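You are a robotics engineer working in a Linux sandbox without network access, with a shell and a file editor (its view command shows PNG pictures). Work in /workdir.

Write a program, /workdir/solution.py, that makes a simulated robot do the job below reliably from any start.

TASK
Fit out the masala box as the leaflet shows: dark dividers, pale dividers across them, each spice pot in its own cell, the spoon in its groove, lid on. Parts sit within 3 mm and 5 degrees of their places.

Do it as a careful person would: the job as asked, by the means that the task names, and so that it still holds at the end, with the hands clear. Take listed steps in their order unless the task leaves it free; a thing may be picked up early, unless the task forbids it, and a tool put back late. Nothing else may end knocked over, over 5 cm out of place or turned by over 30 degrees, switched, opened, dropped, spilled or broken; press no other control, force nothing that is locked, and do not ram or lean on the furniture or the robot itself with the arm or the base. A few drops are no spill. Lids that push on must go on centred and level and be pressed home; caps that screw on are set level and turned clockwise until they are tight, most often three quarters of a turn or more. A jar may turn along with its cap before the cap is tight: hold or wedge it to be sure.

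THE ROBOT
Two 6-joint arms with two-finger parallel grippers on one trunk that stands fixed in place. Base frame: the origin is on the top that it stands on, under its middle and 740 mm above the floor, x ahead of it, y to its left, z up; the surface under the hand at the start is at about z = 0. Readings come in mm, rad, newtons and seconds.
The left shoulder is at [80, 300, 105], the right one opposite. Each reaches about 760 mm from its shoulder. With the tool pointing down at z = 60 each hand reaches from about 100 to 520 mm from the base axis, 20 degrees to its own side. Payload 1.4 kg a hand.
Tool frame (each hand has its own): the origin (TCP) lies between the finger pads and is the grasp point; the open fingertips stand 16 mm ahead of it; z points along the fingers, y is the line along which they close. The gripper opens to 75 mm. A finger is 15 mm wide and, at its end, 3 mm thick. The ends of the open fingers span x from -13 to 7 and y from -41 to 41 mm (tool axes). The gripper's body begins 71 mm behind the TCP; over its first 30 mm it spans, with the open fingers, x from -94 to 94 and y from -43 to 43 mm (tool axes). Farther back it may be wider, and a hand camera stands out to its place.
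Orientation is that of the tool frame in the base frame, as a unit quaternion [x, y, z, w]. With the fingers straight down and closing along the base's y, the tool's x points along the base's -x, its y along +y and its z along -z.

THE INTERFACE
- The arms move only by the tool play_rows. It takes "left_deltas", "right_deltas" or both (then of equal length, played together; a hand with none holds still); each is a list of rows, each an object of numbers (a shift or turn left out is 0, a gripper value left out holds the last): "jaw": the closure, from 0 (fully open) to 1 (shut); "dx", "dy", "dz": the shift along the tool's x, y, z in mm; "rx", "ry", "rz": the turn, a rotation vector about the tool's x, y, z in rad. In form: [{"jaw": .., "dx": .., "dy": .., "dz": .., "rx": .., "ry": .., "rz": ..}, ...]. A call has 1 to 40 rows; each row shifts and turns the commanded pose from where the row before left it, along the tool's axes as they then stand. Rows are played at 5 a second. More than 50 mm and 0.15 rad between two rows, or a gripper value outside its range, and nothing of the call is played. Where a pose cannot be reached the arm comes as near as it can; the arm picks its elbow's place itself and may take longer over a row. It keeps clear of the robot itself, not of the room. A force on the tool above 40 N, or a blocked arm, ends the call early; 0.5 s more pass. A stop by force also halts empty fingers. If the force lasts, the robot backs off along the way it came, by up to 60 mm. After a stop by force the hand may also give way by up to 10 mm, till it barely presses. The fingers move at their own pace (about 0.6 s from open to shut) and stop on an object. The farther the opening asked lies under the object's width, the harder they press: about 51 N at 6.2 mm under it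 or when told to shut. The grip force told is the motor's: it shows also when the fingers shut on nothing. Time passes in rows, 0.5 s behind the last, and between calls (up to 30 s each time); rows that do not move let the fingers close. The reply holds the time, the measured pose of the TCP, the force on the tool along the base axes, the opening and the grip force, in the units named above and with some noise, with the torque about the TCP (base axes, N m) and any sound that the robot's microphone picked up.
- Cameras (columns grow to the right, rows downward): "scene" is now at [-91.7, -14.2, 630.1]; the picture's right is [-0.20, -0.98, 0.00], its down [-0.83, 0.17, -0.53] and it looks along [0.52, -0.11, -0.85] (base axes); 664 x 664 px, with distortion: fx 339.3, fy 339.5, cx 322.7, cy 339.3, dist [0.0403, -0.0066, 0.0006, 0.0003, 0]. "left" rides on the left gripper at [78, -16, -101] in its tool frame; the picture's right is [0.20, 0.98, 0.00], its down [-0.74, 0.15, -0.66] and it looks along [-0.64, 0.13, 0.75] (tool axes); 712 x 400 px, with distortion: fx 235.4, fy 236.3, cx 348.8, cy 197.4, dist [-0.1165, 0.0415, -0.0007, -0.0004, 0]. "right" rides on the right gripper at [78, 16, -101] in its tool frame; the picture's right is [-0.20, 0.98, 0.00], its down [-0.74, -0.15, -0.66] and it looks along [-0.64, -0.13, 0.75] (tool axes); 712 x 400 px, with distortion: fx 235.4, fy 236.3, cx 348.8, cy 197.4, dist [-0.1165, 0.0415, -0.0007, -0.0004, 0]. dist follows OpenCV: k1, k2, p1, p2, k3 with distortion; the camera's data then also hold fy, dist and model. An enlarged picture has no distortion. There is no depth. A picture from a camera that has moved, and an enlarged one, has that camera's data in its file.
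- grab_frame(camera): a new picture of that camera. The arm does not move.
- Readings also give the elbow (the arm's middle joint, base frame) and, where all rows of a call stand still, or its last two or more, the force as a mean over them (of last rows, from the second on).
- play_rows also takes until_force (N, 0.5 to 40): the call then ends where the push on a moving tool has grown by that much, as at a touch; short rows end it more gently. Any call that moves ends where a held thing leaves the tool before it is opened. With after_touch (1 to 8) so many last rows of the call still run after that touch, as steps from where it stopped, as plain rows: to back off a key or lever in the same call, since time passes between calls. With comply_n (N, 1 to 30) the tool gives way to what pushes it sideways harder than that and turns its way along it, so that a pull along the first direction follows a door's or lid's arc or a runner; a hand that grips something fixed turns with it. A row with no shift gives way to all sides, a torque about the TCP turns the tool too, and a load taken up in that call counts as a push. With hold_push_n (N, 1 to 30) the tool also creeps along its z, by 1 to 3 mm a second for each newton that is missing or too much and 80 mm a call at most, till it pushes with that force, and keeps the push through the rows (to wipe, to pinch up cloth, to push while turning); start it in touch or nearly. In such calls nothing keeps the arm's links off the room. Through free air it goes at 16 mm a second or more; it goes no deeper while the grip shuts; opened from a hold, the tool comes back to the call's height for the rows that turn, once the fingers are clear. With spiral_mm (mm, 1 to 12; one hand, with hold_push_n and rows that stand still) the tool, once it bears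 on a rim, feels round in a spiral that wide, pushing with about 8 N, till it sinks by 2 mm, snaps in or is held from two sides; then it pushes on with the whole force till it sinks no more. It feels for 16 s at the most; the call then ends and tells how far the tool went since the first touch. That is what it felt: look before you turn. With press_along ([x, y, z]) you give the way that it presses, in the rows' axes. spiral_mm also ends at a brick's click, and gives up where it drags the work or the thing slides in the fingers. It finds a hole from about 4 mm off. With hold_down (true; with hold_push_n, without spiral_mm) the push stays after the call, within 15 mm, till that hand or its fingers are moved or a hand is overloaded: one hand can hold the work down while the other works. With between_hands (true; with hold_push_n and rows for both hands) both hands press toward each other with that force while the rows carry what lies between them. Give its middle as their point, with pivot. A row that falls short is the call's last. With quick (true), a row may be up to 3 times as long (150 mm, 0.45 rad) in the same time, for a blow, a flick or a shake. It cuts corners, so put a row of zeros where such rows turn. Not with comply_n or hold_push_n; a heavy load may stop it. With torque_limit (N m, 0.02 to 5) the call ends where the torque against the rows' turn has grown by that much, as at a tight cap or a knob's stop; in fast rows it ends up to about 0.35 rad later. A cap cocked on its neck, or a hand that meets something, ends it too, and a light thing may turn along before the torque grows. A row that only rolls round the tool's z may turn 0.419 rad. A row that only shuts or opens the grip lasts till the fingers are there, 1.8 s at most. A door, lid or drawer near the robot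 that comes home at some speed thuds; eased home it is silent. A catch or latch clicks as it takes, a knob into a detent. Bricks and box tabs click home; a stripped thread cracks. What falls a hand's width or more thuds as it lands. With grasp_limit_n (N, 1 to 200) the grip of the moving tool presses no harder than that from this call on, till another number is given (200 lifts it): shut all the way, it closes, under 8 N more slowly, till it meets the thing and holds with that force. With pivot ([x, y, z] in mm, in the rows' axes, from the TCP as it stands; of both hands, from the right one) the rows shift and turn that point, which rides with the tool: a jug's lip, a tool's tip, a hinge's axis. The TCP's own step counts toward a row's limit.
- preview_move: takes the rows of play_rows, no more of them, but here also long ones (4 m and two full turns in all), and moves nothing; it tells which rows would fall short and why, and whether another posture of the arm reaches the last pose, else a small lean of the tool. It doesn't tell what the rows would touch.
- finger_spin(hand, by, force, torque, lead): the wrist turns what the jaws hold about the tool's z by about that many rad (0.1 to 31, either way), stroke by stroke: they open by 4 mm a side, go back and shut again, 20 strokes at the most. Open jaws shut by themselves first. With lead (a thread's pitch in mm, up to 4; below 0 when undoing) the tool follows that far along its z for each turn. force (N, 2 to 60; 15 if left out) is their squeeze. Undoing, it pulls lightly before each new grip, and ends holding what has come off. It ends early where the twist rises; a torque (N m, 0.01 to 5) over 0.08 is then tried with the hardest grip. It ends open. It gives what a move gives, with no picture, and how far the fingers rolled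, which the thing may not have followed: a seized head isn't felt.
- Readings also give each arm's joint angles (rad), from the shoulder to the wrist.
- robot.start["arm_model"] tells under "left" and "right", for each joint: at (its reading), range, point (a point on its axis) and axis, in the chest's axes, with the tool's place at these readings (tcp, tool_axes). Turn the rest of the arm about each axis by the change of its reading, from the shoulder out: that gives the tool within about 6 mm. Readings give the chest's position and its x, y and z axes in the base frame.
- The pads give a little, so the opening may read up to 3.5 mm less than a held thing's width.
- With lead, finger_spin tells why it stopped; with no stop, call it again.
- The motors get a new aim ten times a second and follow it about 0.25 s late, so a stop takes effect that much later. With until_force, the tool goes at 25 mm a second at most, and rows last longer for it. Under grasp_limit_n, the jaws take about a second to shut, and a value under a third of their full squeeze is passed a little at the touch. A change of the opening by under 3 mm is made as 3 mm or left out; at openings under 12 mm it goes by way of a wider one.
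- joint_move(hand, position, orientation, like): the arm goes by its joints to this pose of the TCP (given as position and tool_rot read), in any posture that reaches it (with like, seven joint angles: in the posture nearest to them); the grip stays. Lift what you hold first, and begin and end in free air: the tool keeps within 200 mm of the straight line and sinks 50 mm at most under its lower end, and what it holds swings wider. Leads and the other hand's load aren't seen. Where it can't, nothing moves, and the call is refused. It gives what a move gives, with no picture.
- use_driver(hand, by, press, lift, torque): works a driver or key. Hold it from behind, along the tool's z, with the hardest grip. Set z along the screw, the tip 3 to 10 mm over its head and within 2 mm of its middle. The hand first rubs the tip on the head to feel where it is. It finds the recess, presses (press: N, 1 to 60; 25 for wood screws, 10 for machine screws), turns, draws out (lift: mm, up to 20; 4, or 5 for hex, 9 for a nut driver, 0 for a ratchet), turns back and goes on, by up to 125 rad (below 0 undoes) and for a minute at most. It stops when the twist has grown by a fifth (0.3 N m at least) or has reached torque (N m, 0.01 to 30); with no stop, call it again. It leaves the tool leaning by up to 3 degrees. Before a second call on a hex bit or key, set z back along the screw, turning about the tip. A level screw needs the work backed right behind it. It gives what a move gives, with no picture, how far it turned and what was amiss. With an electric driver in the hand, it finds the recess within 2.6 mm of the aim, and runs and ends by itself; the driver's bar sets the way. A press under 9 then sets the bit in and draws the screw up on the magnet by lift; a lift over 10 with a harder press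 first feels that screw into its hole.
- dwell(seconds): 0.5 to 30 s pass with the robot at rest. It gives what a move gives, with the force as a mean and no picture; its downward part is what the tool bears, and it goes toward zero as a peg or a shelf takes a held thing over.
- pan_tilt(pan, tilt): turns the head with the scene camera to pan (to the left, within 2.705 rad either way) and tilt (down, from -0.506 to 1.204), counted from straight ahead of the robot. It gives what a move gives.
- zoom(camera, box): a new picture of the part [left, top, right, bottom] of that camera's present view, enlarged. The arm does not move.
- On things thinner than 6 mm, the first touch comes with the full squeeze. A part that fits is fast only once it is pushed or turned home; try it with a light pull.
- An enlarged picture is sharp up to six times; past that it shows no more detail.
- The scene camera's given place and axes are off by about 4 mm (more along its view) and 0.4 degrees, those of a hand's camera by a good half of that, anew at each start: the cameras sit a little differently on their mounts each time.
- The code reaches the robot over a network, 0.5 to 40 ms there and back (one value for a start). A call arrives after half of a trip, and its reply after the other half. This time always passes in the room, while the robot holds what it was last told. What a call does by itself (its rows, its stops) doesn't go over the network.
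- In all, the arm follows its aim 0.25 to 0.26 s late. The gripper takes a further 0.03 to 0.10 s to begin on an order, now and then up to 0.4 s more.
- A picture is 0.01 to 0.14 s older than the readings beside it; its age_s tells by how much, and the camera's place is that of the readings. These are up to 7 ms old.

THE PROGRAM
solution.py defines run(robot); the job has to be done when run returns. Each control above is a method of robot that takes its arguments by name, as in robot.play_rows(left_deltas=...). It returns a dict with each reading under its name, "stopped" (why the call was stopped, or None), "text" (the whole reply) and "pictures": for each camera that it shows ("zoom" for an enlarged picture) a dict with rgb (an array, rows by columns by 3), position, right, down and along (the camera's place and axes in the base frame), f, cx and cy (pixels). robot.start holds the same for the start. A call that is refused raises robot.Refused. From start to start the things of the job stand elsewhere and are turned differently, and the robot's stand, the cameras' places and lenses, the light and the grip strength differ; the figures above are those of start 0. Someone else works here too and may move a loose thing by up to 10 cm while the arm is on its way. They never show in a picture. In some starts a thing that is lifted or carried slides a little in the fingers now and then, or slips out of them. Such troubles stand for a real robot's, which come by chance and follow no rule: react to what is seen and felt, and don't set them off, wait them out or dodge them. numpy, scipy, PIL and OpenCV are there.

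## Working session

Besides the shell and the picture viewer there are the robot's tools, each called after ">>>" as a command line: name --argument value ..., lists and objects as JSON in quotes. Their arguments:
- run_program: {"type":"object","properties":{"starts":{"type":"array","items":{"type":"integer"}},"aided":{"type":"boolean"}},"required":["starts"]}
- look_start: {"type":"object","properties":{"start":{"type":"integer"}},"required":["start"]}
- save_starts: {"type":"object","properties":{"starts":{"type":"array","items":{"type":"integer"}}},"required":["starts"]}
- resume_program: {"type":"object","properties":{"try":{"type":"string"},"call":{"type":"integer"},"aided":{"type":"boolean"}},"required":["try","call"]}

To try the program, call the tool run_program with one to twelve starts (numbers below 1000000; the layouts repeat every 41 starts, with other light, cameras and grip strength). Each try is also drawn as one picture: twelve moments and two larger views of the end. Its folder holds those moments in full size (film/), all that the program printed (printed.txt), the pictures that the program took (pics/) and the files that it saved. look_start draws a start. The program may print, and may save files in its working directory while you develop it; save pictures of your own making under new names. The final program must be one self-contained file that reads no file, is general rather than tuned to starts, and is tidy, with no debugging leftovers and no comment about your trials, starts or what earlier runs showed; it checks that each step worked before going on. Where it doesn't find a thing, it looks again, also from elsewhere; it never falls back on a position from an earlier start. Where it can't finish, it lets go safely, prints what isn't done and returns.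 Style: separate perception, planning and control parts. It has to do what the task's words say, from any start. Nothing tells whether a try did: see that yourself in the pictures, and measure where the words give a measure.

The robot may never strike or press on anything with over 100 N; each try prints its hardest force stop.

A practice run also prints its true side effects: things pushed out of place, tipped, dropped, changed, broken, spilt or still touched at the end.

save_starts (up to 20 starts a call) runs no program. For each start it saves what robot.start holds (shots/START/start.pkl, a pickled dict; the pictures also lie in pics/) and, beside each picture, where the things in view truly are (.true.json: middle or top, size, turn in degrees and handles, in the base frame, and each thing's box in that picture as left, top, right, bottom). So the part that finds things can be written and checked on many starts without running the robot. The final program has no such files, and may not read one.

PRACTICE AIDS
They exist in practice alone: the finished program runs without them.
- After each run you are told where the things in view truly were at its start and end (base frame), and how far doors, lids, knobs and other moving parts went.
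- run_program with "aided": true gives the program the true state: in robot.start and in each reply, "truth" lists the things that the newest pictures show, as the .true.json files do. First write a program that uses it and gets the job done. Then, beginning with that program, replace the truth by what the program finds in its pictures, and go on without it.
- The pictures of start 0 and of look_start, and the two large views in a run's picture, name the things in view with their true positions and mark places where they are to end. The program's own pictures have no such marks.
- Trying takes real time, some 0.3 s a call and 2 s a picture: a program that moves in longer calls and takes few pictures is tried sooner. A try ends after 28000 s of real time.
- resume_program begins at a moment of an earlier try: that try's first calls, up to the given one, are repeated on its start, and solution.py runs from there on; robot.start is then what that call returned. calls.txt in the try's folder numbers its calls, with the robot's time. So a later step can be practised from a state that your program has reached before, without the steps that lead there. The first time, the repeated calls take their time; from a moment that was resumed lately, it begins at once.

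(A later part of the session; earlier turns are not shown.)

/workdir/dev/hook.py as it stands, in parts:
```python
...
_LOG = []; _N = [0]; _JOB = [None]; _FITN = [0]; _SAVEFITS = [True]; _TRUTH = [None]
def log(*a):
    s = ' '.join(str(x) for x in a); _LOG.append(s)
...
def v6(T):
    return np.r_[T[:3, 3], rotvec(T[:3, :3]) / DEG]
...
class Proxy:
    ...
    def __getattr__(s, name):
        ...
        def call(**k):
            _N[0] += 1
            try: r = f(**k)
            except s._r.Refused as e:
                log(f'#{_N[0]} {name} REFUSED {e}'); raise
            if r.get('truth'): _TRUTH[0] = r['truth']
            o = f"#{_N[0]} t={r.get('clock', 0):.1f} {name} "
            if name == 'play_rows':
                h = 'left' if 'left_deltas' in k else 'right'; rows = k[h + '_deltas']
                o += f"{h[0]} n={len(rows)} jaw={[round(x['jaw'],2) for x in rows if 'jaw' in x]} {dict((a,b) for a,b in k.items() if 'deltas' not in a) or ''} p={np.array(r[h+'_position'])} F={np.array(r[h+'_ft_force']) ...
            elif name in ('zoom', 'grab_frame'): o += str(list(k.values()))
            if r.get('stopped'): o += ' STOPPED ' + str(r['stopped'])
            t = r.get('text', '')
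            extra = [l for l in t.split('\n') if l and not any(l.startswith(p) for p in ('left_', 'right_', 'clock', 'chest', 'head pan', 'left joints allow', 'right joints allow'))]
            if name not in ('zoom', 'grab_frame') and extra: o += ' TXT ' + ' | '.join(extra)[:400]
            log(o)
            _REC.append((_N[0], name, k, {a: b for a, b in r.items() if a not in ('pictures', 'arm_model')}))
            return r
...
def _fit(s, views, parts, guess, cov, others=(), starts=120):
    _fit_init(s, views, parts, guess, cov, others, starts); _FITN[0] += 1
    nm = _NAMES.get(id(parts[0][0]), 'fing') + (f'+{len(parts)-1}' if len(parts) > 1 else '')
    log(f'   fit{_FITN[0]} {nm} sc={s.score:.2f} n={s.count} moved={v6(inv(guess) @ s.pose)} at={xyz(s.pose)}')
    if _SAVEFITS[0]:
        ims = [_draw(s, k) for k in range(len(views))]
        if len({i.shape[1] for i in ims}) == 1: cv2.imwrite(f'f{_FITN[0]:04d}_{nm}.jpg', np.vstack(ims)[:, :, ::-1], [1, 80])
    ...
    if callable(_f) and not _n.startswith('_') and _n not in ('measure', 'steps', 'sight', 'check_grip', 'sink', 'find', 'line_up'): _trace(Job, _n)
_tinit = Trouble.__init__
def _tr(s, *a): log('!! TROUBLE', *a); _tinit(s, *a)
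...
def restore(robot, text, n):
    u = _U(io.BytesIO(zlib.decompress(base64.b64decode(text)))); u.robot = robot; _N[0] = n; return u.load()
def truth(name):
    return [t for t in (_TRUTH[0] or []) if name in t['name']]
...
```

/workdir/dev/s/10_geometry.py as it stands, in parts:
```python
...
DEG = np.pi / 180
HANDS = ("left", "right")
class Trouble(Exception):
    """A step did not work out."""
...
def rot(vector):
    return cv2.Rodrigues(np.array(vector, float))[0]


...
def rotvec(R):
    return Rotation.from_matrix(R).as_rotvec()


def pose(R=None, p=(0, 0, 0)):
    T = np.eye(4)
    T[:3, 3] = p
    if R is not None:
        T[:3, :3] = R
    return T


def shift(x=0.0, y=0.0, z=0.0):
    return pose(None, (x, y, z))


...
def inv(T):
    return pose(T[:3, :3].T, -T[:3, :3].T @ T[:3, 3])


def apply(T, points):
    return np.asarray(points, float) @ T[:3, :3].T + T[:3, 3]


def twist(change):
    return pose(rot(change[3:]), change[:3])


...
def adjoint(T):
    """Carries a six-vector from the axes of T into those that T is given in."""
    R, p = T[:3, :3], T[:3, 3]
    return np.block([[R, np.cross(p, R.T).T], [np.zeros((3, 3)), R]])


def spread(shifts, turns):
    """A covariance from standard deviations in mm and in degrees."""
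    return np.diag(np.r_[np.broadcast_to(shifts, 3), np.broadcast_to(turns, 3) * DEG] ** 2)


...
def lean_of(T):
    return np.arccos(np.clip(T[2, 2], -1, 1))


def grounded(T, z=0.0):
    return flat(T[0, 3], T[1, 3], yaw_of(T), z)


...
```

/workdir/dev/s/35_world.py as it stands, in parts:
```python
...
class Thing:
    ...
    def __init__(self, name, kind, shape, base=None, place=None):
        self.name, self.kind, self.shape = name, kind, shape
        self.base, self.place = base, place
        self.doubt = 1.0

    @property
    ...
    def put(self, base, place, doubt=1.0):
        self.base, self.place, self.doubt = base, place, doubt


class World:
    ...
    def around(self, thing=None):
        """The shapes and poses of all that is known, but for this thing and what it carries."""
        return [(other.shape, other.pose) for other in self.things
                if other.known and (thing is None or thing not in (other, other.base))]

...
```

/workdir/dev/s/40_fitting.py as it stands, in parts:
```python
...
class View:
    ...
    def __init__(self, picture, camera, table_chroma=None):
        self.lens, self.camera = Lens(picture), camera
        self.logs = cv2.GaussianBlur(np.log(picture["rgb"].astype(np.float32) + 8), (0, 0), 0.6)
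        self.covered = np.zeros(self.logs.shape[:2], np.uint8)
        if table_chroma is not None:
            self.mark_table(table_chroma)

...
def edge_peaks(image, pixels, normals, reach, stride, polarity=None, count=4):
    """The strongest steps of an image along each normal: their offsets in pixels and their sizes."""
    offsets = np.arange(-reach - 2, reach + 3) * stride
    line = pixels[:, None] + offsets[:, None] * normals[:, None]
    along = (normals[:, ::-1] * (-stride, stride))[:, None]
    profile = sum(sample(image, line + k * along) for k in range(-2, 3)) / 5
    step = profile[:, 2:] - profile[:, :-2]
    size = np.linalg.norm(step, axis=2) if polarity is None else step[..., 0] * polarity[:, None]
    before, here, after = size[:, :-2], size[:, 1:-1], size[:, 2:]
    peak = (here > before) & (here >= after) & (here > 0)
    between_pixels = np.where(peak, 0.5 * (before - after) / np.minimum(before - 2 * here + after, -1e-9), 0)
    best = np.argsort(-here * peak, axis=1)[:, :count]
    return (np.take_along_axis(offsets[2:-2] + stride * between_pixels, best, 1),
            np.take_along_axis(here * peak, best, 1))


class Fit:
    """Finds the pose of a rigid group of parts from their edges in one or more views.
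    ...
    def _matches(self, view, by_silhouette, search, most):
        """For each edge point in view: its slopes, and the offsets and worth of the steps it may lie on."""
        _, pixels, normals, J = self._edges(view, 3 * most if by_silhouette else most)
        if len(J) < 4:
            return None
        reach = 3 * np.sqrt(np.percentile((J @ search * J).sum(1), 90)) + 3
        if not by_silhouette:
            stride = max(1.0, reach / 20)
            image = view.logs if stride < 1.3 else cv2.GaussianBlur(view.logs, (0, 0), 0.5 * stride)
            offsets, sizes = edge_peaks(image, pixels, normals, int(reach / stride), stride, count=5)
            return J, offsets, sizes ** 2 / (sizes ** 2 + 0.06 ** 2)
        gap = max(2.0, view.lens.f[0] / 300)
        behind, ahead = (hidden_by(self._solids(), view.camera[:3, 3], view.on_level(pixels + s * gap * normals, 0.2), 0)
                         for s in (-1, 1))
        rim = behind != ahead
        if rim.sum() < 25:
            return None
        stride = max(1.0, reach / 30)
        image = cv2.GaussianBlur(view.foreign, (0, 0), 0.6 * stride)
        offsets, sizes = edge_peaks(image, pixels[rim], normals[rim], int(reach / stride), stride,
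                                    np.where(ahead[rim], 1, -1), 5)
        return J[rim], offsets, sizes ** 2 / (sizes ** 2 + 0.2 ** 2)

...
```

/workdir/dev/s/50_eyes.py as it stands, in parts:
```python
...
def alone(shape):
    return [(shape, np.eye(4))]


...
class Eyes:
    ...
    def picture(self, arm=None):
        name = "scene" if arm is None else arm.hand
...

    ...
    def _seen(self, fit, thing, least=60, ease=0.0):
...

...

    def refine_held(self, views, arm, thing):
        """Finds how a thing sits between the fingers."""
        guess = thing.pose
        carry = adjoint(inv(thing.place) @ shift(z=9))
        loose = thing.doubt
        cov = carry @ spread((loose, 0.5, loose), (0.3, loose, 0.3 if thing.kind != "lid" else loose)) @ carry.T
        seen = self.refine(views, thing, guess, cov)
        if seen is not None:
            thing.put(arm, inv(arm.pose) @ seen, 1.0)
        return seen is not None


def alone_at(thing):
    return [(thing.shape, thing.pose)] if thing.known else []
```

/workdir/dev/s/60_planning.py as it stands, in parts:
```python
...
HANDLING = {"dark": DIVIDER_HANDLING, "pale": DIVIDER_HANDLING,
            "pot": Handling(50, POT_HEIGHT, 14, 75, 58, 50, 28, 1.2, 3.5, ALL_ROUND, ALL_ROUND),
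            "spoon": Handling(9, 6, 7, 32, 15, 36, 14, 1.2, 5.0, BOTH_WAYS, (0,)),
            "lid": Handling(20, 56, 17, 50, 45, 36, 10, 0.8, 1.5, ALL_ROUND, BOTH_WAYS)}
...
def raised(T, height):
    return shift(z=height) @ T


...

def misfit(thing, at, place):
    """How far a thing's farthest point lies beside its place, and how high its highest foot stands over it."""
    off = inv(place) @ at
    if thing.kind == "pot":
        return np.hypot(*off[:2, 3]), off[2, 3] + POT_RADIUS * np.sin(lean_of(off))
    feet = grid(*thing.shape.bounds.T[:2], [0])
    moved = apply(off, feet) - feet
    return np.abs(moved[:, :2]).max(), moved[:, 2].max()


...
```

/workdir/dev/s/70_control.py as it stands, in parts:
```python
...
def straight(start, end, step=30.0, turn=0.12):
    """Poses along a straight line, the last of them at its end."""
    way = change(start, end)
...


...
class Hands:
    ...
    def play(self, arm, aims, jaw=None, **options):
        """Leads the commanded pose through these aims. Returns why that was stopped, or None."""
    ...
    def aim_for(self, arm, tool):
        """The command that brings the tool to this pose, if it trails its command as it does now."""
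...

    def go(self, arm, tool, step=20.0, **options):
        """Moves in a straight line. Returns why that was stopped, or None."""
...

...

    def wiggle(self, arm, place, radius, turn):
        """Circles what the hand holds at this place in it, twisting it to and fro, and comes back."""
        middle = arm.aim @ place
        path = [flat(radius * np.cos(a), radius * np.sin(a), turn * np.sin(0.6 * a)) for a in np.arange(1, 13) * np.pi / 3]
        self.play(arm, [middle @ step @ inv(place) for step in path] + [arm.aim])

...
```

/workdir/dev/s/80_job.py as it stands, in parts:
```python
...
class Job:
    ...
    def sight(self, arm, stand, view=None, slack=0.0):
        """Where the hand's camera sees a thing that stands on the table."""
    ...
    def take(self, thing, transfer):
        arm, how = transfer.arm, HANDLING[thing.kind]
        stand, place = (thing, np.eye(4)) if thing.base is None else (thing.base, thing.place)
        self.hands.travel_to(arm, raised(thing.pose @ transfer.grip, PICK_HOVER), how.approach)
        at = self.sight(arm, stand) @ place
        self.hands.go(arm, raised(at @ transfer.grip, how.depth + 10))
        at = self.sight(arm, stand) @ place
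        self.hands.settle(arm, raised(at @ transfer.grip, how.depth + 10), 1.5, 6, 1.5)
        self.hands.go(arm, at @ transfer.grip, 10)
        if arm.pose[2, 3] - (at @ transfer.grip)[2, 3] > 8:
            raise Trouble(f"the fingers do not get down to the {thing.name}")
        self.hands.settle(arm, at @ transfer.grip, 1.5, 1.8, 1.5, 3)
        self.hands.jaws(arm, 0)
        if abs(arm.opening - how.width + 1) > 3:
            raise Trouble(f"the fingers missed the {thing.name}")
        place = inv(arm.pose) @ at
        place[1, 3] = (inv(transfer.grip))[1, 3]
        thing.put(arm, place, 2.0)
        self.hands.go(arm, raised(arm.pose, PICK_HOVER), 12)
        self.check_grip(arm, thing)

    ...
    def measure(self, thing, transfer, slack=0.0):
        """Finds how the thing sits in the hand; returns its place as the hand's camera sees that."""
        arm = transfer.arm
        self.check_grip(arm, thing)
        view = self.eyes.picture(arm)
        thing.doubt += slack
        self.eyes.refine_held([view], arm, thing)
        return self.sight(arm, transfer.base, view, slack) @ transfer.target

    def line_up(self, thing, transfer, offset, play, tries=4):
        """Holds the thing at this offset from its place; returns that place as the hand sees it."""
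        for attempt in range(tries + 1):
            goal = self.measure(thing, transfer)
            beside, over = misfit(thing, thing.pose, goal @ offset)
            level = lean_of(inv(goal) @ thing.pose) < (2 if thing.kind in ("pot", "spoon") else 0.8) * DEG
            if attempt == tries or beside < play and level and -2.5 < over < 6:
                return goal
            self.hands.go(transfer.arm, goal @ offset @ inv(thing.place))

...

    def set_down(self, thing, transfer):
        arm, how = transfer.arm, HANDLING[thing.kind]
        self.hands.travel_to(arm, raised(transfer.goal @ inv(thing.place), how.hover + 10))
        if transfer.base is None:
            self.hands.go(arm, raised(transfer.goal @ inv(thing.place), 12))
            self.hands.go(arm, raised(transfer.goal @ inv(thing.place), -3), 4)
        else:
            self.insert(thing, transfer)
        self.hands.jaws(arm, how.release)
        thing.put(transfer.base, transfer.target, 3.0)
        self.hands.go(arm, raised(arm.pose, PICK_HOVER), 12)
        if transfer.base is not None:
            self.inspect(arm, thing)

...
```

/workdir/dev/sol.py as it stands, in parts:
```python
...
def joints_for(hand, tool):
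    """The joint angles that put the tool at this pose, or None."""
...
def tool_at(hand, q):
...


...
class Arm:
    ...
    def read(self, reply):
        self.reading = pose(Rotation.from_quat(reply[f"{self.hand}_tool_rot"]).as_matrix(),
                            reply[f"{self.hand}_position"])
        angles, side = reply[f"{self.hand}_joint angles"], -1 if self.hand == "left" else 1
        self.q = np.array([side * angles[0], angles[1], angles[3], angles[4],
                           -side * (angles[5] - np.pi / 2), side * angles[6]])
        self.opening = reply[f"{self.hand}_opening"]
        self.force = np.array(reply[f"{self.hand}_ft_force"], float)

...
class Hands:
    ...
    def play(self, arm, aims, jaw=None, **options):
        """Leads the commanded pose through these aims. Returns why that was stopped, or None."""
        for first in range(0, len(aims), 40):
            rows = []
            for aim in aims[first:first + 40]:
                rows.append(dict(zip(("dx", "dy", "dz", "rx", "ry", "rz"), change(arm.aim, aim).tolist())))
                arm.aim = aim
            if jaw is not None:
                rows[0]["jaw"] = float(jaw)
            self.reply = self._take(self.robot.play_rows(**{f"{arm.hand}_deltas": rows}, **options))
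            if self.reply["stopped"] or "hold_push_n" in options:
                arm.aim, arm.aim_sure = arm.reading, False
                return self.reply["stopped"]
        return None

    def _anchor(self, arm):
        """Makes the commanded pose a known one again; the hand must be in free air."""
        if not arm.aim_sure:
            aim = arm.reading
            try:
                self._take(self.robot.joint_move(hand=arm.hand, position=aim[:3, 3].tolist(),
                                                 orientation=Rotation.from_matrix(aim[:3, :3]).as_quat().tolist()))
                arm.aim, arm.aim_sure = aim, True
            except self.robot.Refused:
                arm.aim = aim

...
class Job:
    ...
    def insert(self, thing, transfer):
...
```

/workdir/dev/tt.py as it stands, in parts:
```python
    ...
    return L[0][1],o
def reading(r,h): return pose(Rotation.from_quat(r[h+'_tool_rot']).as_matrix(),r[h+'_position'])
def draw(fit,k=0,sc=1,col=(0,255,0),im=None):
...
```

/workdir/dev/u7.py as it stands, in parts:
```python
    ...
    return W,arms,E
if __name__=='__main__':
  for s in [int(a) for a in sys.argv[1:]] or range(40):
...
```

View /workdir/dev/a.png

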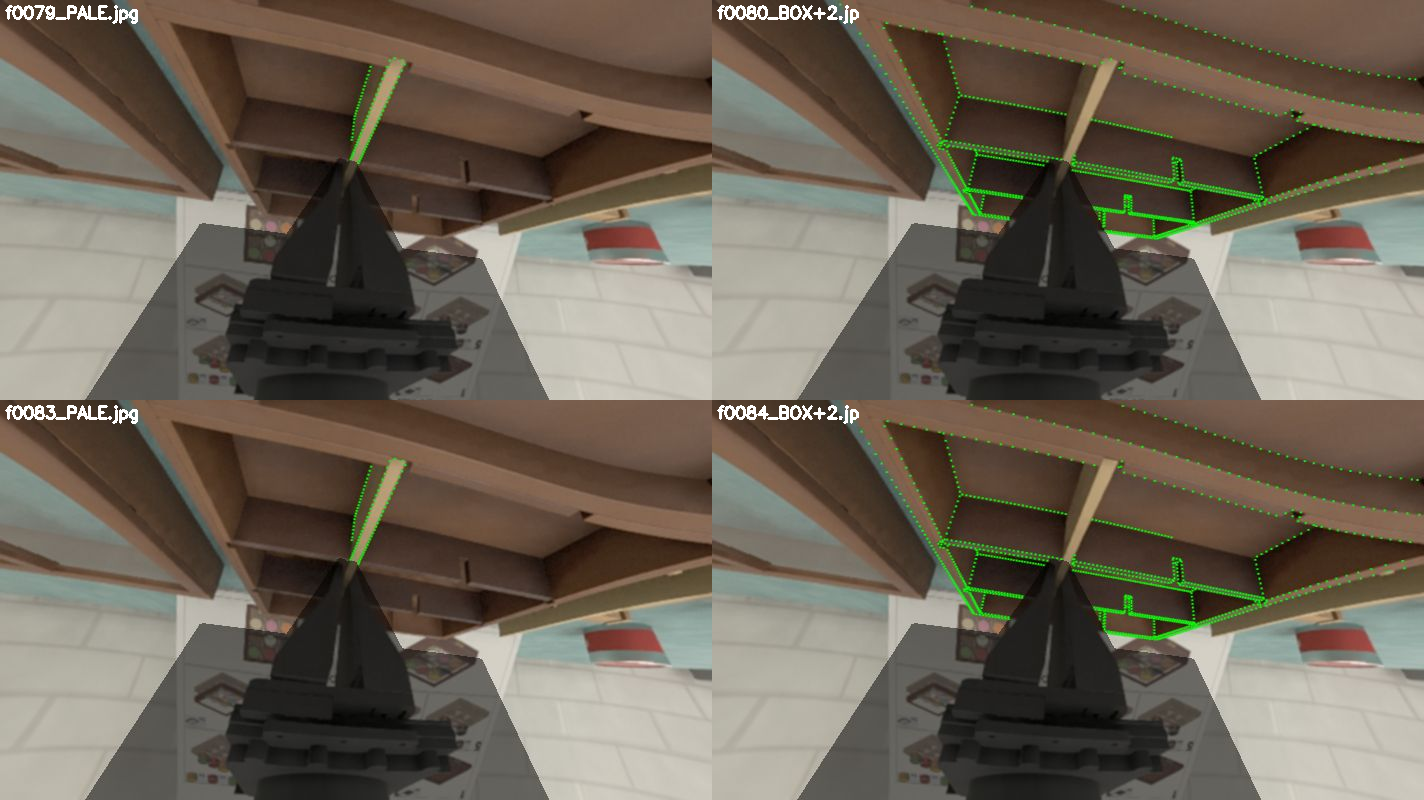

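```bash
cd /workdir/dev; cat > u9.py <<'EOF'
from tt import *
def jac(h,q):
    T=tool_at(h,q);J=[]
    for i in range(6):
        d=np.zeros(6);d[i]=1e-5;T2=tool_at(h,q+d)
        J.append(np.r_[(T2[:3,3]-T[:3,3])/1e-5/1000,rotvec(T2[:3,:3]@T[:3,:3].T)/1e-5])
    return np.array(J).T
def series(run):
    R=pickle.load(open(f'../runs/{run}/rec.pkl','rb'));aim={};out=[]
    for n,name,k,r in R:
        if name=='joint_move': aim[k['hand']]=pose(Rotation.from_quat(k['orientation']).as_matrix(),k['position'])
        if name=='play_rows':
            h='left' if 'left_deltas' in k else 'right'
            for row in k[h+'_deltas']: aim[h]=aim[h]@twist(np.array([row[a] for a in('dx','dy','dz','rx','ry','rz')]))
            q=joints_for(h,reading(r,h));qa=joints_for(h,aim[h])
            if q is None or qa is None: continue
            tau=jac(h,q).T@np.r_[r[h+'_ft_force'],r[h+'_ft_torque']]
            out.append((n,h,q,qa-q,tau))
    return out
if __name__=='__main__':
  import matplotlib;matplotlib.use('Agg');import matplotlib.pyplot as plt
  fig,ax=plt.subplots(2,3,figsize=(13,7))
  for run in sys.argv[1:]:
    S=series(run)
    for h in HANDS:
        s=[x for x in S if x[1]==h and x[2][1]>0]
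        if len(s)<10: continue
        D=np.array([x[3] for x in s]);T=np.array([x[4] for x in s])
        print(run,h,len(s),'K',[round(-np.polyfit(D[:,i],T[:,i],1)[0],1) for i in range(6)],'mean',np.degrees(np.median(D,0)),'sd',np.degrees(D.std(0)))
        for i in range(6): ax[i//3,i%3].plot(np.degrees(D[:,i]),T[:,i],'.')
  plt.tight_layout();plt.savefig('a.png',dpi=80)
EOF
python3 u9.py 011_start8 012_start8 012_start0
```

```text
Traceback (most recent call last):
  File "/workdir/dev/u9.py", line 21, in <module>
    import matplotlib;matplotlib.use('Agg');import matplotlib.pyplot as plt
    ^^^^^^^^^^^^^^^^^
ModuleNotFoundError: No module named 'matplotlib'
```

```bash
cd /workdir/dev; python3 - <<'EOF'
s=open('u9.py').read()
s=s.replace("  import matplotlib;matplotlib.use('Agg');import matplotlib.pyplot as plt\n  fig,ax=plt.subplots(2,3,figsize=(13,7))\n","")
s=s.replace("        for i in range(6): ax[i//3,i%3].plot(np.degrees(D[:,i]),T[:,i],'.')\n  plt.tight_layout();plt.savefig('a.png',dpi=80)\n","        print('   corr',[round(np.corrcoef(D[:,i],T[:,i])[0,1],2) for i in range(6)],'tau sd',T.std(0))\n")
s=s.replace("[round(-np.polyfit(D[:,i],T[:,i],1)[0],1) for i in range(6)]","np.array([-np.polyfit(D[:,i],T[:,i],1)[0] for i in range(6)])").replace("[round(np.corrcoef(D[:,i],T[:,i])[0,1],2) for i in range(6)]","np.array([np.corrcoef(D[:,i],T[:,i])[0,1] for i in range(6)])")
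open('u9.py','w').write(s)
EOF
python3 u9.py 011_start8 012_start8 012_start0; python3 - <<'EOF'
import sys;sys.path.insert(0,'/workdir/dev')
from u9 import *
for x in series('012_start0'):
    if 122<x[0]<175: print(x[0],np.degrees(x[3]),x[4])
EOF
```

```text
011_start8 left 40 K [-13.3   50.23 -13.9    4.9    5.95  -4.87] mean [ 0.01 -0.37  0.5  -0.42  0.17 -0.13] sd [0.34 1.09 3.26 3.46 1.12 0.43]
   corr [ 0.16 -0.77  0.51 -0.25 -0.67  0.23] tau sd [0.51 1.24 1.56 1.17 0.17 0.16]
012_start8 left 76 K [ 36.58  30.19  42.19 -48.73   1.46  -1.96] mean [ 0.07 -0.17  0.51 -0.24 -0.08 -0.06] sd [0.15 0.46 0.84 0.51 0.27 0.14]
   corr [-0.23 -0.18 -0.32  0.27 -0.06  0.02] tau sd [0.41 1.33 1.94 1.62 0.11 0.22]
012_start0 left 20 K [ 31.5   19.1   35.45  -5.12   5.34 -26.69] mean [ 0.   -0.02  0.15 -0.16  0.07 -0.08] sd [0.08 0.34 0.49 0.43 0.18 0.15]
   corr [-0.12 -0.11 -0.17  0.03 -0.13  0.45] tau sd [0.39 1.04 1.78 1.43 0.13 0.16]
012_start0 right 132 K [ 8.55 10.    2.63 -0.21  2.39  1.8 ] mean [-0.04  0.5   0.08 -0.16  0.1   0.01] sd [0.15 1.18 3.58 2.81 0.26 0.22]
   corr [-0.08 -0.2  -0.11  0.01 -0.1  -0.06] tau sd [0.3  1.04 1.53 0.97 0.11 0.11]
123 [ 0.09 -0.14  1.01 -0.8  -0.17  0.13] [-0.04 -1.38 -2.24 -1.99 -0.08  0.1 ]
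125 [ 0.1  -0.56  0.34 -0.65 -0.26  0.07] [-0.06 -0.22 -1.01 -1.09 -0.    0.1 ]
127 [ 0.04 -0.59  0.44 -0.63 -0.1  -0.14] [-0.07  0.12  0.03 -0.05 -0.01  0.01]
128 [-0.09 -0.27  0.15 -0.4   0.07 -0.39] [-0.06 -0.78 -1.48 -1.2  -0.    0.15]
129 [-0.05 -0.16 -0.2   0.02  0.05 -0.33] [ 0.22 -0.61 -1.23 -1.    0.09  0.1 ]
130 [-0.01  0.71 -0.66  0.49  0.11 -0.2 ] [0.09 0.3  0.47 0.4  0.07 0.02]
131 [-0.28 -0.23  0.44 -0.62  0.22 -0.29] [ 0.34 -0.76 -2.7  -1.78  0.13  0.26]
133 [-0.37  0.02 -0.07 -0.33  0.24 -0.67] [-0.08 -0.12 -0.4  -0.25 -0.04 -0.  ]
135 [-0.25  0.24 -0.26 -0.15 -0.08 -0.49] [0.11 0.13 0.44 0.27 0.04 0.03]
137 [-0.2   1.06  0.45  0.09  0.16 -0.21] [-0.16 -1.29 -1.   -0.13 -0.11 -0.03]
139 [-0.24  0.92  0.64 -0.09  0.2  -0.01] [ 0.03 -0.5  -0.42 -0.09 -0.03 -0.09]
141 [-0.2   0.91  0.31  0.6   0.27 -0.29] [-0.12 -1.03 -1.52 -0.71 -0.12 -0.05]
143 [-0.39 -0.2  -0.35  0.16  0.5  -0.53] [-0.34  1.21  2.13  1.02 -0.14 -0.1 ]
145 [-0.17  0.39 -0.39  0.07  0.33 -0.19] [-0.12 -0.53  0.04  0.41 -0.11  0.03]
147 [-0.29  0.37 -0.15 -0.36  0.25 -0.08] [-0.29  0.24  0.23  0.06 -0.15 -0.  ]
149 [-0.26  0.31 -0.2  -0.37  0.2   0.07] [ 0.08  0.51  1.19  0.72  0.05 -0.01]
151 [-0.19  0.91  1.14 -0.77  0.28  0.11] [ 0.53 -1.    0.06  0.68  0.23  0.09]
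153 [-0.26  1.08  0.51  0.16  0.38 -0.03] [ 0.07 -0.61  0.12  0.45 -0.04 -0.11]
155 [-0.23  1.    0.49  0.38  0.44 -0.11] [ 0.11 -0.91 -1.26 -0.56  0.01 -0.02]
157 [-0.08  0.12 -0.46  0.43  0.21 -0.08] [-0.24  0.4   0.56  0.22 -0.14 -0.05]
159 [-0.24  0.6  -0.38 -0.03  0.61 -0.3 ] [-0.18  0.45  0.86  0.44 -0.1  -0.06]
161 [-0.08  0.62 -0.11 -0.5   0.22 -0.1 ] [ 0.24 -0.05  0.62  0.44  0.05  0.04]
163 [-0.14  0.81 -0.03 -0.85  0.1  -0.12] [ 0.02 -0.48  0.42  0.55 -0.04 -0.05]
165 [-0.14  1.11 -0.07 -1.05 -0.06 -0.08] [ 0.16 -0.86  0.1   0.52  0.02  0.01]
167 [-0.13  1.73  0.8  -0.88 -0.09  0.19] [ 0.14 -1.36  0.01  0.74  0.03 -0.06]
169 [-0.43  1.22  0.7  -0.71  0.09  0.02] [-0.04 -2.52 -3.29 -1.42 -0.13 -0.08]
171 [ 0.    1.02  0.89 -0.81 -0.32  0.26] [ 0.13 -0.31  1.2   1.22 -0.09 -0.26]
173 [ 0.09 -0.41 -0.01 -0.07 -0.18  0.12] [ 0.33  1.03  2.72  1.65  0.16 -0.09]
```

```bash
cd /workdir/dev; python3 - <<'EOF'
import sys;sys.path.insert(0,'/workdir/dev')
from u9 import *
for run,ns in (('012_start8',(66,68,70,72,74,104,118,120,122,124)),('012_start0',(74,76,78,80,82,84,86,88,90,92,94,96))):
  R={n:r for n,_,_,r in pickle.load(open(f'../runs/{run}/rec.pkl','rb'))}
  for x in series(run):
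    if x[0] in ns or x[0]+1 in ns: 
        J=jac(x[1],x[2]);print(x[0],'q',np.degrees(x[2]).round(),'d',np.degrees(x[3]),'lever',J[2].round(2),'F',R[x[0]][x[1]+'_ft_force'])
EOF
```

```text
66 q [-46.  53.  40.  74. -10.  43.] d [-0.1  -0.44  0.33 -0.47 -0.3   0.18] lever [ 0.   -0.48 -0.27 -0.02 -0.    0.  ] F [-8.5, 9.9, -4.2]
68 q [-46.  52.  42.  73. -10.  43.] d [-0.11 -0.27 -0.37  0.02 -0.25  0.11] lever [ 0.   -0.48 -0.27 -0.03 -0.    0.  ] F [-7.8, 7.0, -2.8]
70 q [-46.  52.  41.  73. -10.  43.] d [ 0.04 -0.01 -0.46  0.19 -0.02 -0.05] lever [ 0.   -0.48 -0.28 -0.03 -0.    0.  ] F [6.0, -3.7, 1.2]
72 q [-46.  52.  41.  73. -10.  43.] d [ 0.02  0.14 -0.37  0.29  0.01 -0.12] lever [ 0.   -0.48 -0.28 -0.03 -0.    0.  ] F [-2.5, 1.8, -1.9]
74 q [-46.  51.  45.  70. -10.  43.] d [ 0.08  0.42  0.94 -0.74 -0.09 -0.17] lever [ 0.   -0.48 -0.28 -0.03 -0.    0.  ] F [2.6, -1.9, 3.4]
104 q [-50.  50.  52.  53.  23. -47.] d [ 0.21  0.17  1.5  -1.1  -1.   -0.22] lever [ 0.   -0.53 -0.32 -0.07  0.03 -0.  ] F [9.3, -11.5, 4.8]
118 q [-49.  53.  40.  64.  21. -47.] d [ 0.09 -0.07  0.65 -0.28 -0.06 -0.28] lever [ 0.   -0.53 -0.31 -0.07  0.03 -0.  ] F [-0.2, -1.1, 1.2]
120 q [-49.  52.  43.  61.  22. -48.] d [ 0.09  0.17  2.54 -1.16 -0.46  0.03] lever [ 0.   -0.53 -0.32 -0.07  0.03 -0.  ] F [1.1, -2.4, 4.3]
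122 q [-49.  52.  43.  60.  22. -47.] d [ 0.15  0.29  2.04 -0.36 -0.75 -0.05] lever [ 0.   -0.53 -0.32 -0.07  0.03 -0.  ] F [2.3, -3.8, 3.8]
124 q [-49.  52.  44.  59.  22. -48.] d [ 0.09  0.49  1.56  0.41 -0.67  0.17] lever [ 0.   -0.53 -0.32 -0.08  0.03 -0.  ] F [4.1, -5.1, 5.2]
73 q [ 47.  46.  52.  58. -16.  37.] d [ 0.05  0.45 -0.86  0.45  0.24  0.07] lever [ 0.   -0.51 -0.32 -0.07 -0.02  0.  ] F [-2.6, -2.5, -1.9]
74 q [ 13.  19.  92.  61.  31. -71.] d [-0.21 -0.16 -0.4   0.67  0.41 -0.41] lever [ 0.   -0.35 -0.27 -0.02  0.05  0.  ] F [0.4, 1.0, 0.7]
76 q [ 13.  19.  95.  59.  31. -71.] d [-0.03  0.19 -0.12  0.01  0.43 -0.19] lever [ 0.   -0.35 -0.27 -0.02  0.05  0.  ] F [1.4, 0.9, 0.3]
78 q [ 13.  20.  95.  58.  31. -71.] d [-0.14  0.28  0.02 -0.18  0.38 -0.04] lever [ 0.   -0.35 -0.27 -0.02  0.05  0.  ] F [-9.0, -1.8, -3.4]
80 q [ 13.  20.  95.  58.  31. -71.] d [ 0.12  0.23 -0.02 -0.15  0.25  0.22] lever [ 0.   -0.35 -0.26 -0.02  0.05  0.  ] F [-2.1, -0.1, -0.3]
82 q [ 13.  20.  95.  58.  31. -71.] d [ 0.27  0.18 -0.01 -0.11  0.12  0.12] lever [ 0.   -0.35 -0.26 -0.02  0.05  0.  ] F [-2.9, -0.7, -0.4]
84 q [ 13.  20.  96.  56.  31. -71.] d [ 0.26  0.77  1.51 -1.65 -0.03  0.01] lever [ 0.   -0.36 -0.27 -0.02  0.05  0.  ] F [4.7, -0.6, 6.4]
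86 q [ 14.  20.  96.  56.  31. -71.] d [ 0.2   0.89  1.32 -1.27 -0.03 -0.13] lever [ 0.   -0.36 -0.27 -0.02  0.05  0.  ] F [1.6, -1.2, 4.8]
88 q [ 14.  20.  96.  56.  30. -71.] d [ 0.19  0.83  1.4  -1.58  0.16  0.38] lever [ 0.   -0.36 -0.27 -0.02  0.05  0.  ] F [6.1, -0.3, 7.7]
90 q [ 14.  20.  95.  58.  30. -71.] d [-0.02  0.23 -0.01 -0.22  0.29  0.45] lever [ 0.   -0.35 -0.27 -0.02  0.05  0.  ] F [-2.2, 0.9, -1.2]
92 q [ 13.  20.  95.  58.  30. -70.] d [ 0.05  0.06  0.07 -0.06 -0.11  0.3 ] lever [ 0.   -0.35 -0.27 -0.02  0.05  0.  ] F [-3.1, 0.9, -2.2]
94 q [ 13.  20.  95.  58.  30. -70.] d [-0.01 -0.07  0.08 -0.22 -0.15  0.19] lever [ 0.   -0.35 -0.26 -0.02  0.05  0.  ] F [-1.0, 0.9, -0.4]
96 q [ 14.  20.  95.  58.  30. -71.] d [-0.08 -0.27  0.24 -0.54 -0.09  0.25] lever [ 0.   -0.35 -0.26 -0.02  0.05  0.  ] F [-0.4, -0.5, -2.0]
```

```bash
cd /workdir/dev; python3 - <<'EOF'
p='s/40_fitting.py';s=open(p).read()
s=s.replace('''        self.logs = cv2.GaussianBlur(np.log(picture["rgb"].astype(np.float32) + 8), (0, 0), 0.6)
''','''        self.light = cv2.GaussianBlur(picture["rgb"].astype(np.float32) + 8, (0, 0), 0.6)
        self.logs = np.log(self.light)
''')
s=s.replace('''    """The strongest steps of an image along each normal: their offsets in pixels and their sizes."""''',
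'''    """The strongest steps of an image along each normal: their offsets in pixels and their sizes.

    Without a polarity any step counts, and its size is taken in proportion to the brightness.
    """''')
s=s.replace('''    best = np.argsort(-here * peak, axis=1)[:, :count]
''','''    if polarity is None:
        here = np.linalg.norm(np.log(profile[:, 3:-1] / profile[:, 1:-3]), axis=2)
    best = np.argsort(-here * peak, axis=1)[:, :count]
''')
s=s.replace("image = view.logs if stride < 1.3 else cv2.GaussianBlur(view.logs, (0, 0), 0.5 * stride)","image = view.light if stride < 1.3 else cv2.GaussianBlur(view.light, (0, 0), 0.5 * stride)")
open(p,'w').write(s)

p='s/50_eyes.py';s=open(p).read()
a=s.index("    def refine_held(self");b=s.index("def alone_at")
s=s[:a]+'''    def refine_held(self, views, arm, thing):
        """Finds how a thing sits between the fingers, and notices if it has slid there."""
        carry = adjoint(inv(thing.gripped) @ shift(z=9))
        spin = 1.0 if thing.kind == "lid" else 0.0
        firm = carry @ spread((0.5, 0.35, 0.4), 0.5) @ carry.T + spread(0, (0, 0, 0.5 * spin))
        slid = carry @ spread((4, 0.01, 4), (0.01, 5, 0.01)) @ carry.T + spread(0, (0, 0, 4 * spin)) + firm
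        fit, wider = (Fit(views, alone(thing.shape), arm.pose @ thing.gripped, cov, self.world.around(thing), starts)
                      for cov, starts in ((firm, 30), (slid, 200)))
        if wider.score > fit.score + 0.05 and self._seen(wider, thing, 30):
            log(f'   SLID {v6(inv(fit.pose) @ wider.pose)}')
            fit, thing.gripped = wider, inv(arm.pose) @ wider.pose
        if self._seen(fit, thing, 30):
            thing.put(arm, inv(arm.pose) @ fit.pose)
        return self._seen(fit, thing, 30)


'''+s[b:]
open(p,'w').write(s)

p='s/35_world.py';s=open(p).read()
s=s.replace("        self.doubt = 1.0\n","        self.doubt, self.gripped = 1.0, None\n")
open(p,'w').write(s)

p='s/80_job.py';s=open(p).read()
s=s.replace('''        place = inv(arm.pose) @ at
        place[1, 3] = (inv(transfer.grip))[1, 3]
        thing.put(arm, place, 2.0)
''','''        if thing.kind != "pot":
            at = self.sight(arm, stand, self.eyes.picture(arm)) @ place
        thing.gripped = centred(thing, inv(arm.pose) @ at)
        thing.put(arm, thing.gripped)
''')
s=s.replace("        thing.doubt += slack\n","")
a=s.index("    def line_up(self");b=s.index("    def set_down(self")
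s=s[:a]+'''    def line_up(self, thing, transfer, offset, play, tries=4, goal=None):
        """Holds the thing at this offset from its place; returns that place as the hand sees it."""
        for attempt in range(tries + 1):
            if attempt or goal is None:
                goal = self.measure(thing, transfer)
            beside, over = misfit(thing, thing.pose, goal @ offset)
            level = lean_of(inv(goal) @ thing.pose) < (2 if thing.kind in ("pot", "spoon") else 0.8) * DEG
            log(f'   line {v6(inv(goal) @ thing.pose)} beside {beside:.1f}')
            if attempt == tries or beside < play and level and -2 < over < 4:
                return goal
            self.hands.go(transfer.arm, goal @ offset @ inv(thing.place))

    def sink(self, thing, transfer, home, height, limit):
        """Lowers the command to this height over home. Returns whether the thing came down under the limit."""
        arm = transfer.arm
        down = raised(home, height)
        self.hands.play(arm, straight(arm.aim, down, 3.0) + [down])
        for wiggles in (1, 2, 0):
            goal = self.measure(thing, transfer, 1.0)
            over = misfit(thing, thing.pose, goal)[1]
            log(f'   sink to {height}: over {over:.1f} limit {limit} off {v6(inv(goal) @ thing.pose)} F {arm.force}')
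            if over < limit or not wiggles:
                return over < limit
            off = inv(goal) @ thing.pose
            back = goal @ inv(grounded(off)) @ inv(goal)
            self.hands.wiggle(arm, back @ arm.aim, thing.place, 0.8 + 0.5 * wiggles, 0 if thing.kind == "pot" else 0.4 * DEG * wiggles)

    def insert(self, thing, transfer):
        arm, how = transfer.arm, HANDLING[thing.kind]
        if how.hover > how.entry + 12:
            goal = self.line_up(thing, transfer, shift(z=how.hover + 6), 3, 2)
            self.hands.go(arm, goal @ shift(z=how.entry + 5) @ inv(thing.place), 8)
        for nudge in self.NUDGES:
            x, y = np.multiply(nudge, how.play)
            goal = self.line_up(thing, transfer, shift(x, y, how.entry + 3.5), how.play)
            above = raised(arm.aim, 2)
            home = self.hands.aim_for(arm, goal @ shift(x, y) @ inv(thing.place))
            if self.sink(thing, transfer, home, how.entry - 6, how.entry - 1.5):
                home = self.hands.aim_for(arm, self.goal @ inv(thing.place))
                if self.sink(thing, transfer, home, -4, how.seated):
                    return
            self.hands.play(arm, straight(arm.aim, above, 6))
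        raise Trouble(f"the {thing.name} does not go in")

'''+s[b:]
s=s.replace("        return self.sight(arm, transfer.base, view, slack) @ transfer.target","        self.goal = self.sight(arm, transfer.base, view, slack) @ transfer.target\n        return self.goal")
open(p,'w').write(s)

p='s/70_control.py';s=open(p).read()
s=s.replace("def wiggle(self, arm, place, radius, turn):","def wiggle(self, arm, aim, place, radius, turn):").replace("middle = arm.aim @ place","middle = aim @ place").replace("for step in path] + [arm.aim])","for step in path] + [aim])")
open(p,'w').write(s)

p='s/60_planning.py';s=open(p).read()
s=s.replace('''def misfit(''','''def centred(thing, place):
    """A thing's place in the tool's frame once the fingers have closed on it and squared it."""
    axis = place[:3, 2] if thing.kind in ("pot", "lid") else None
    if axis is None:
        across = place[:3, 1] * np.sign(place[1, 1])
        turn = rot(np.cross(across, (0, 1, 0)))
    else:
        turn = rot(np.cross(axis, axis * (1, 0, 1)))
    held = apply(place, (0, 0, HANDLING[thing.kind].top - 8))
    return pose(turn, held * (1, 0, 1)) @ shift(*-held) @ place


def misfit(''')
open(p,'w').write(s)
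p='hook.py';s=open(p).read()
s=s.replace('''    if _SAVEFITS[0]:
''','''    if len(parts) == 1 and _JOB[0] is not None:
        t = [t for t in _JOB[0].world.things if t.shape is parts[0][0] and isinstance(t.base, Arm)]
        b = truth('wooden masala box')
        if t and b:
            c = apply(s.pose, (0, 0, parts[0][0].bounds[:, 2].mean())); key = t[0].name.split()[0] if t[0].kind != 'lid' else 'lid'
            tt = min(truth(key) or [None], key=lambda x: x and np.linalg.norm(np.subtract(x['centre'], c)))
            if tt: _LOG[-1] += f" err(rel box)={c - _JOB[0].world.box.pose[:3, 3] - (np.subtract(tt['centre'], b[0]['centre']) + (0, 0, 17))} tilt {tt['tilt']}"
    if _SAVEFITS[0] and starts != 30:
''')
s=s.replace("_tinit = Trouble.__init__","_jinit = Job.__init__\ndef _ji(s, r): _JOB[0] = s; _jinit(s, r)\nJob.__init__ = _ji\n_tinit = Trouble.__init__")
s=s.replace("_N[0] = n; return u.load()","_N[0] = n; _JOB[0] = u.load(); return _JOB[0]")
open(p,'w').write(s)
EOF
python3 mk.py; python3 u8.py | head -5
```

```text
0  0.94 [-1.5 -1.1  1.9 -0.1  0.   0.1]  0.81 [ 0.3 -0.2  4.2  0.1  0.1  0.2]
1  0.91 [ 1.1  1.2  3.3 -0.1  0.  -0. ]  0.84 [-0.2  0.6 -1.1 -0.1  0.   0.1]
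2  0.88 [ 2.2  1.2  0.3 -0.2  0.1  0. ]  0.91 [-1.4 -3.2  2.4 -0.   0.   0.1]
3  0.95 [ 0.9 -1.   2.4 -0.1  0.1  0. ]  0.88 [-2.9  0.9 -5.5 -0.  -0.1  0.2]
4  0.93 [ 0.3  0.2 -3.3 -0.   0.1  0.1]  0.88 [ 0.7 -1.5 -1.8  0.1  0.1  0.3]
```

>>> run_program --starts '[0]' --aided true

```text
start 0: the program ran to its end; ended at 493 s after 474 calls; force stops 0; side effects: masala high2 is still touched; picture: runs/013_start0/film.png
truly, at the start (base frame, mm): wooden masala box middle [369.0, -158.0, 17.0], turned -91.0 degrees; dark divider middle [441.0, 98.0, 19.0], turned 9.0 degrees; pale divider middle [450.0, 43.0, 19.0], turned 9.0 degrees; dark divider middle [446.0, 70.0, 19.0], turned 9.0 degrees; pale divider middle [455.0, 15.0, 19.0], turned 9.0 degrees; yellow turmeric pot middle [104.0, -153.0, 21.0], turned 123.0 degrees; red chilli pot middle [203.0, 40.0, 21.0], turned -93.0 degrees; green cardamom pot middle [149.0, -452.0, 21.0], turned 129.0 degrees; black mustard pot middle [619.0, 171.0, 21.0], turned 142.0 degrees; white salt pot middle [305.0, 198.0, 21.0], turned 161.0 degrees; brown cumin pot middle [205.0, -313.0, 21.0], turned 161.0 degrees; orange mace pot middle [343.0, 339.0, 21.0], turned 31.0 degrees; pink rose petal pot middle [86.0, 122.0, 21.0], turned 58.0 degrees; beige sesame pot middle [290.0, 99.0, 21.0], turned 94.0 degrees; little wooden spice spoon middle [193.0, -209.0, 16.0], turned -70.0 degrees; glazed masala box lid middle [427.0, -430.0, 28.0], turned 15.0 degrees
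truly, at the end (base frame, mm): wooden masala box middle [380.0, -157.0, 17.0], turned -91.0 degrees; dark divider middle [367.0, -157.0, 19.0], turned -91.0 degrees; pale divider middle [396.0, -187.0, 19.0], turned -1.0 degrees; dark divider middle [425.0, -158.0, 19.0], turned 89.0 degrees; pale divider middle [394.0, -130.0, 87.0], turned -1.0 degrees; yellow turmeric pot middle [104.0, -153.0, 21.0], turned 123.0 degrees; red chilli pot middle [203.0, 40.0, 21.0], turned -93.0 degrees; green cardamom pot middle [149.0, -452.0, 21.0], turned 129.0 degrees; black mustard pot middle [619.0, 171.0, 21.0], turned 142.0 degrees; white salt pot middle [305.0, 198.0, 21.0], turned 161.0 degrees; brown cumin pot middle [205.0, -313.0, 21.0], turned 161.0 degrees; orange mace pot middle [343.0, 339.0, 21.0], turned 31.0 degrees; pink rose petal pot middle [86.0, 122.0, 21.0], turned 58.0 degrees; beige sesame pot middle [290.0, 99.0, 21.0], turned 94.0 degrees; little wooden spice spoon middle [193.0, -209.0, 16.0], turned -70.0 degrees; glazed masala box lid middle [427.0, -430.0, 28.0], turned 15.0 degrees
Traceback (most recent call last):
  File "solution.py", line 1818, in run
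    try: globals().get('experiment', _run)(r)
         ~~~~~~~~~~~~~~~~~~~~~~~~~~~~~~~~~^^^
  File "solution.py", line 1720, in run
    job.bring(thing, target)
    ~~~~~~~~~^^^^^^^^^^^^^^^
  File "solution.py", line 1787, in g
    return f(s, *a, **k)
  File "solution.py", line 1695, in bring
    self.set_down(thing, transfer)
    ~~~~~~~~~~~~~^^^^^^^^^^^^^^^^^
  File "solution.py", line 1787, in g
    return f(s, *a, **k)
  File "solution.py", line 1661, in set_down
    self.insert(thing, transfer)
    ~~~~~~~~~~~^^^^^^^^^^^^^^^^^
  File "solution.py", line 1787, in g
    return f(s, *a, **k)
  File "solution.py", line 1652, in insert
    raise Trouble(f"the {thing.name} does not go in")
<run_path>.Trouble: the pale divider does not go in

calls 474 real 775s
```

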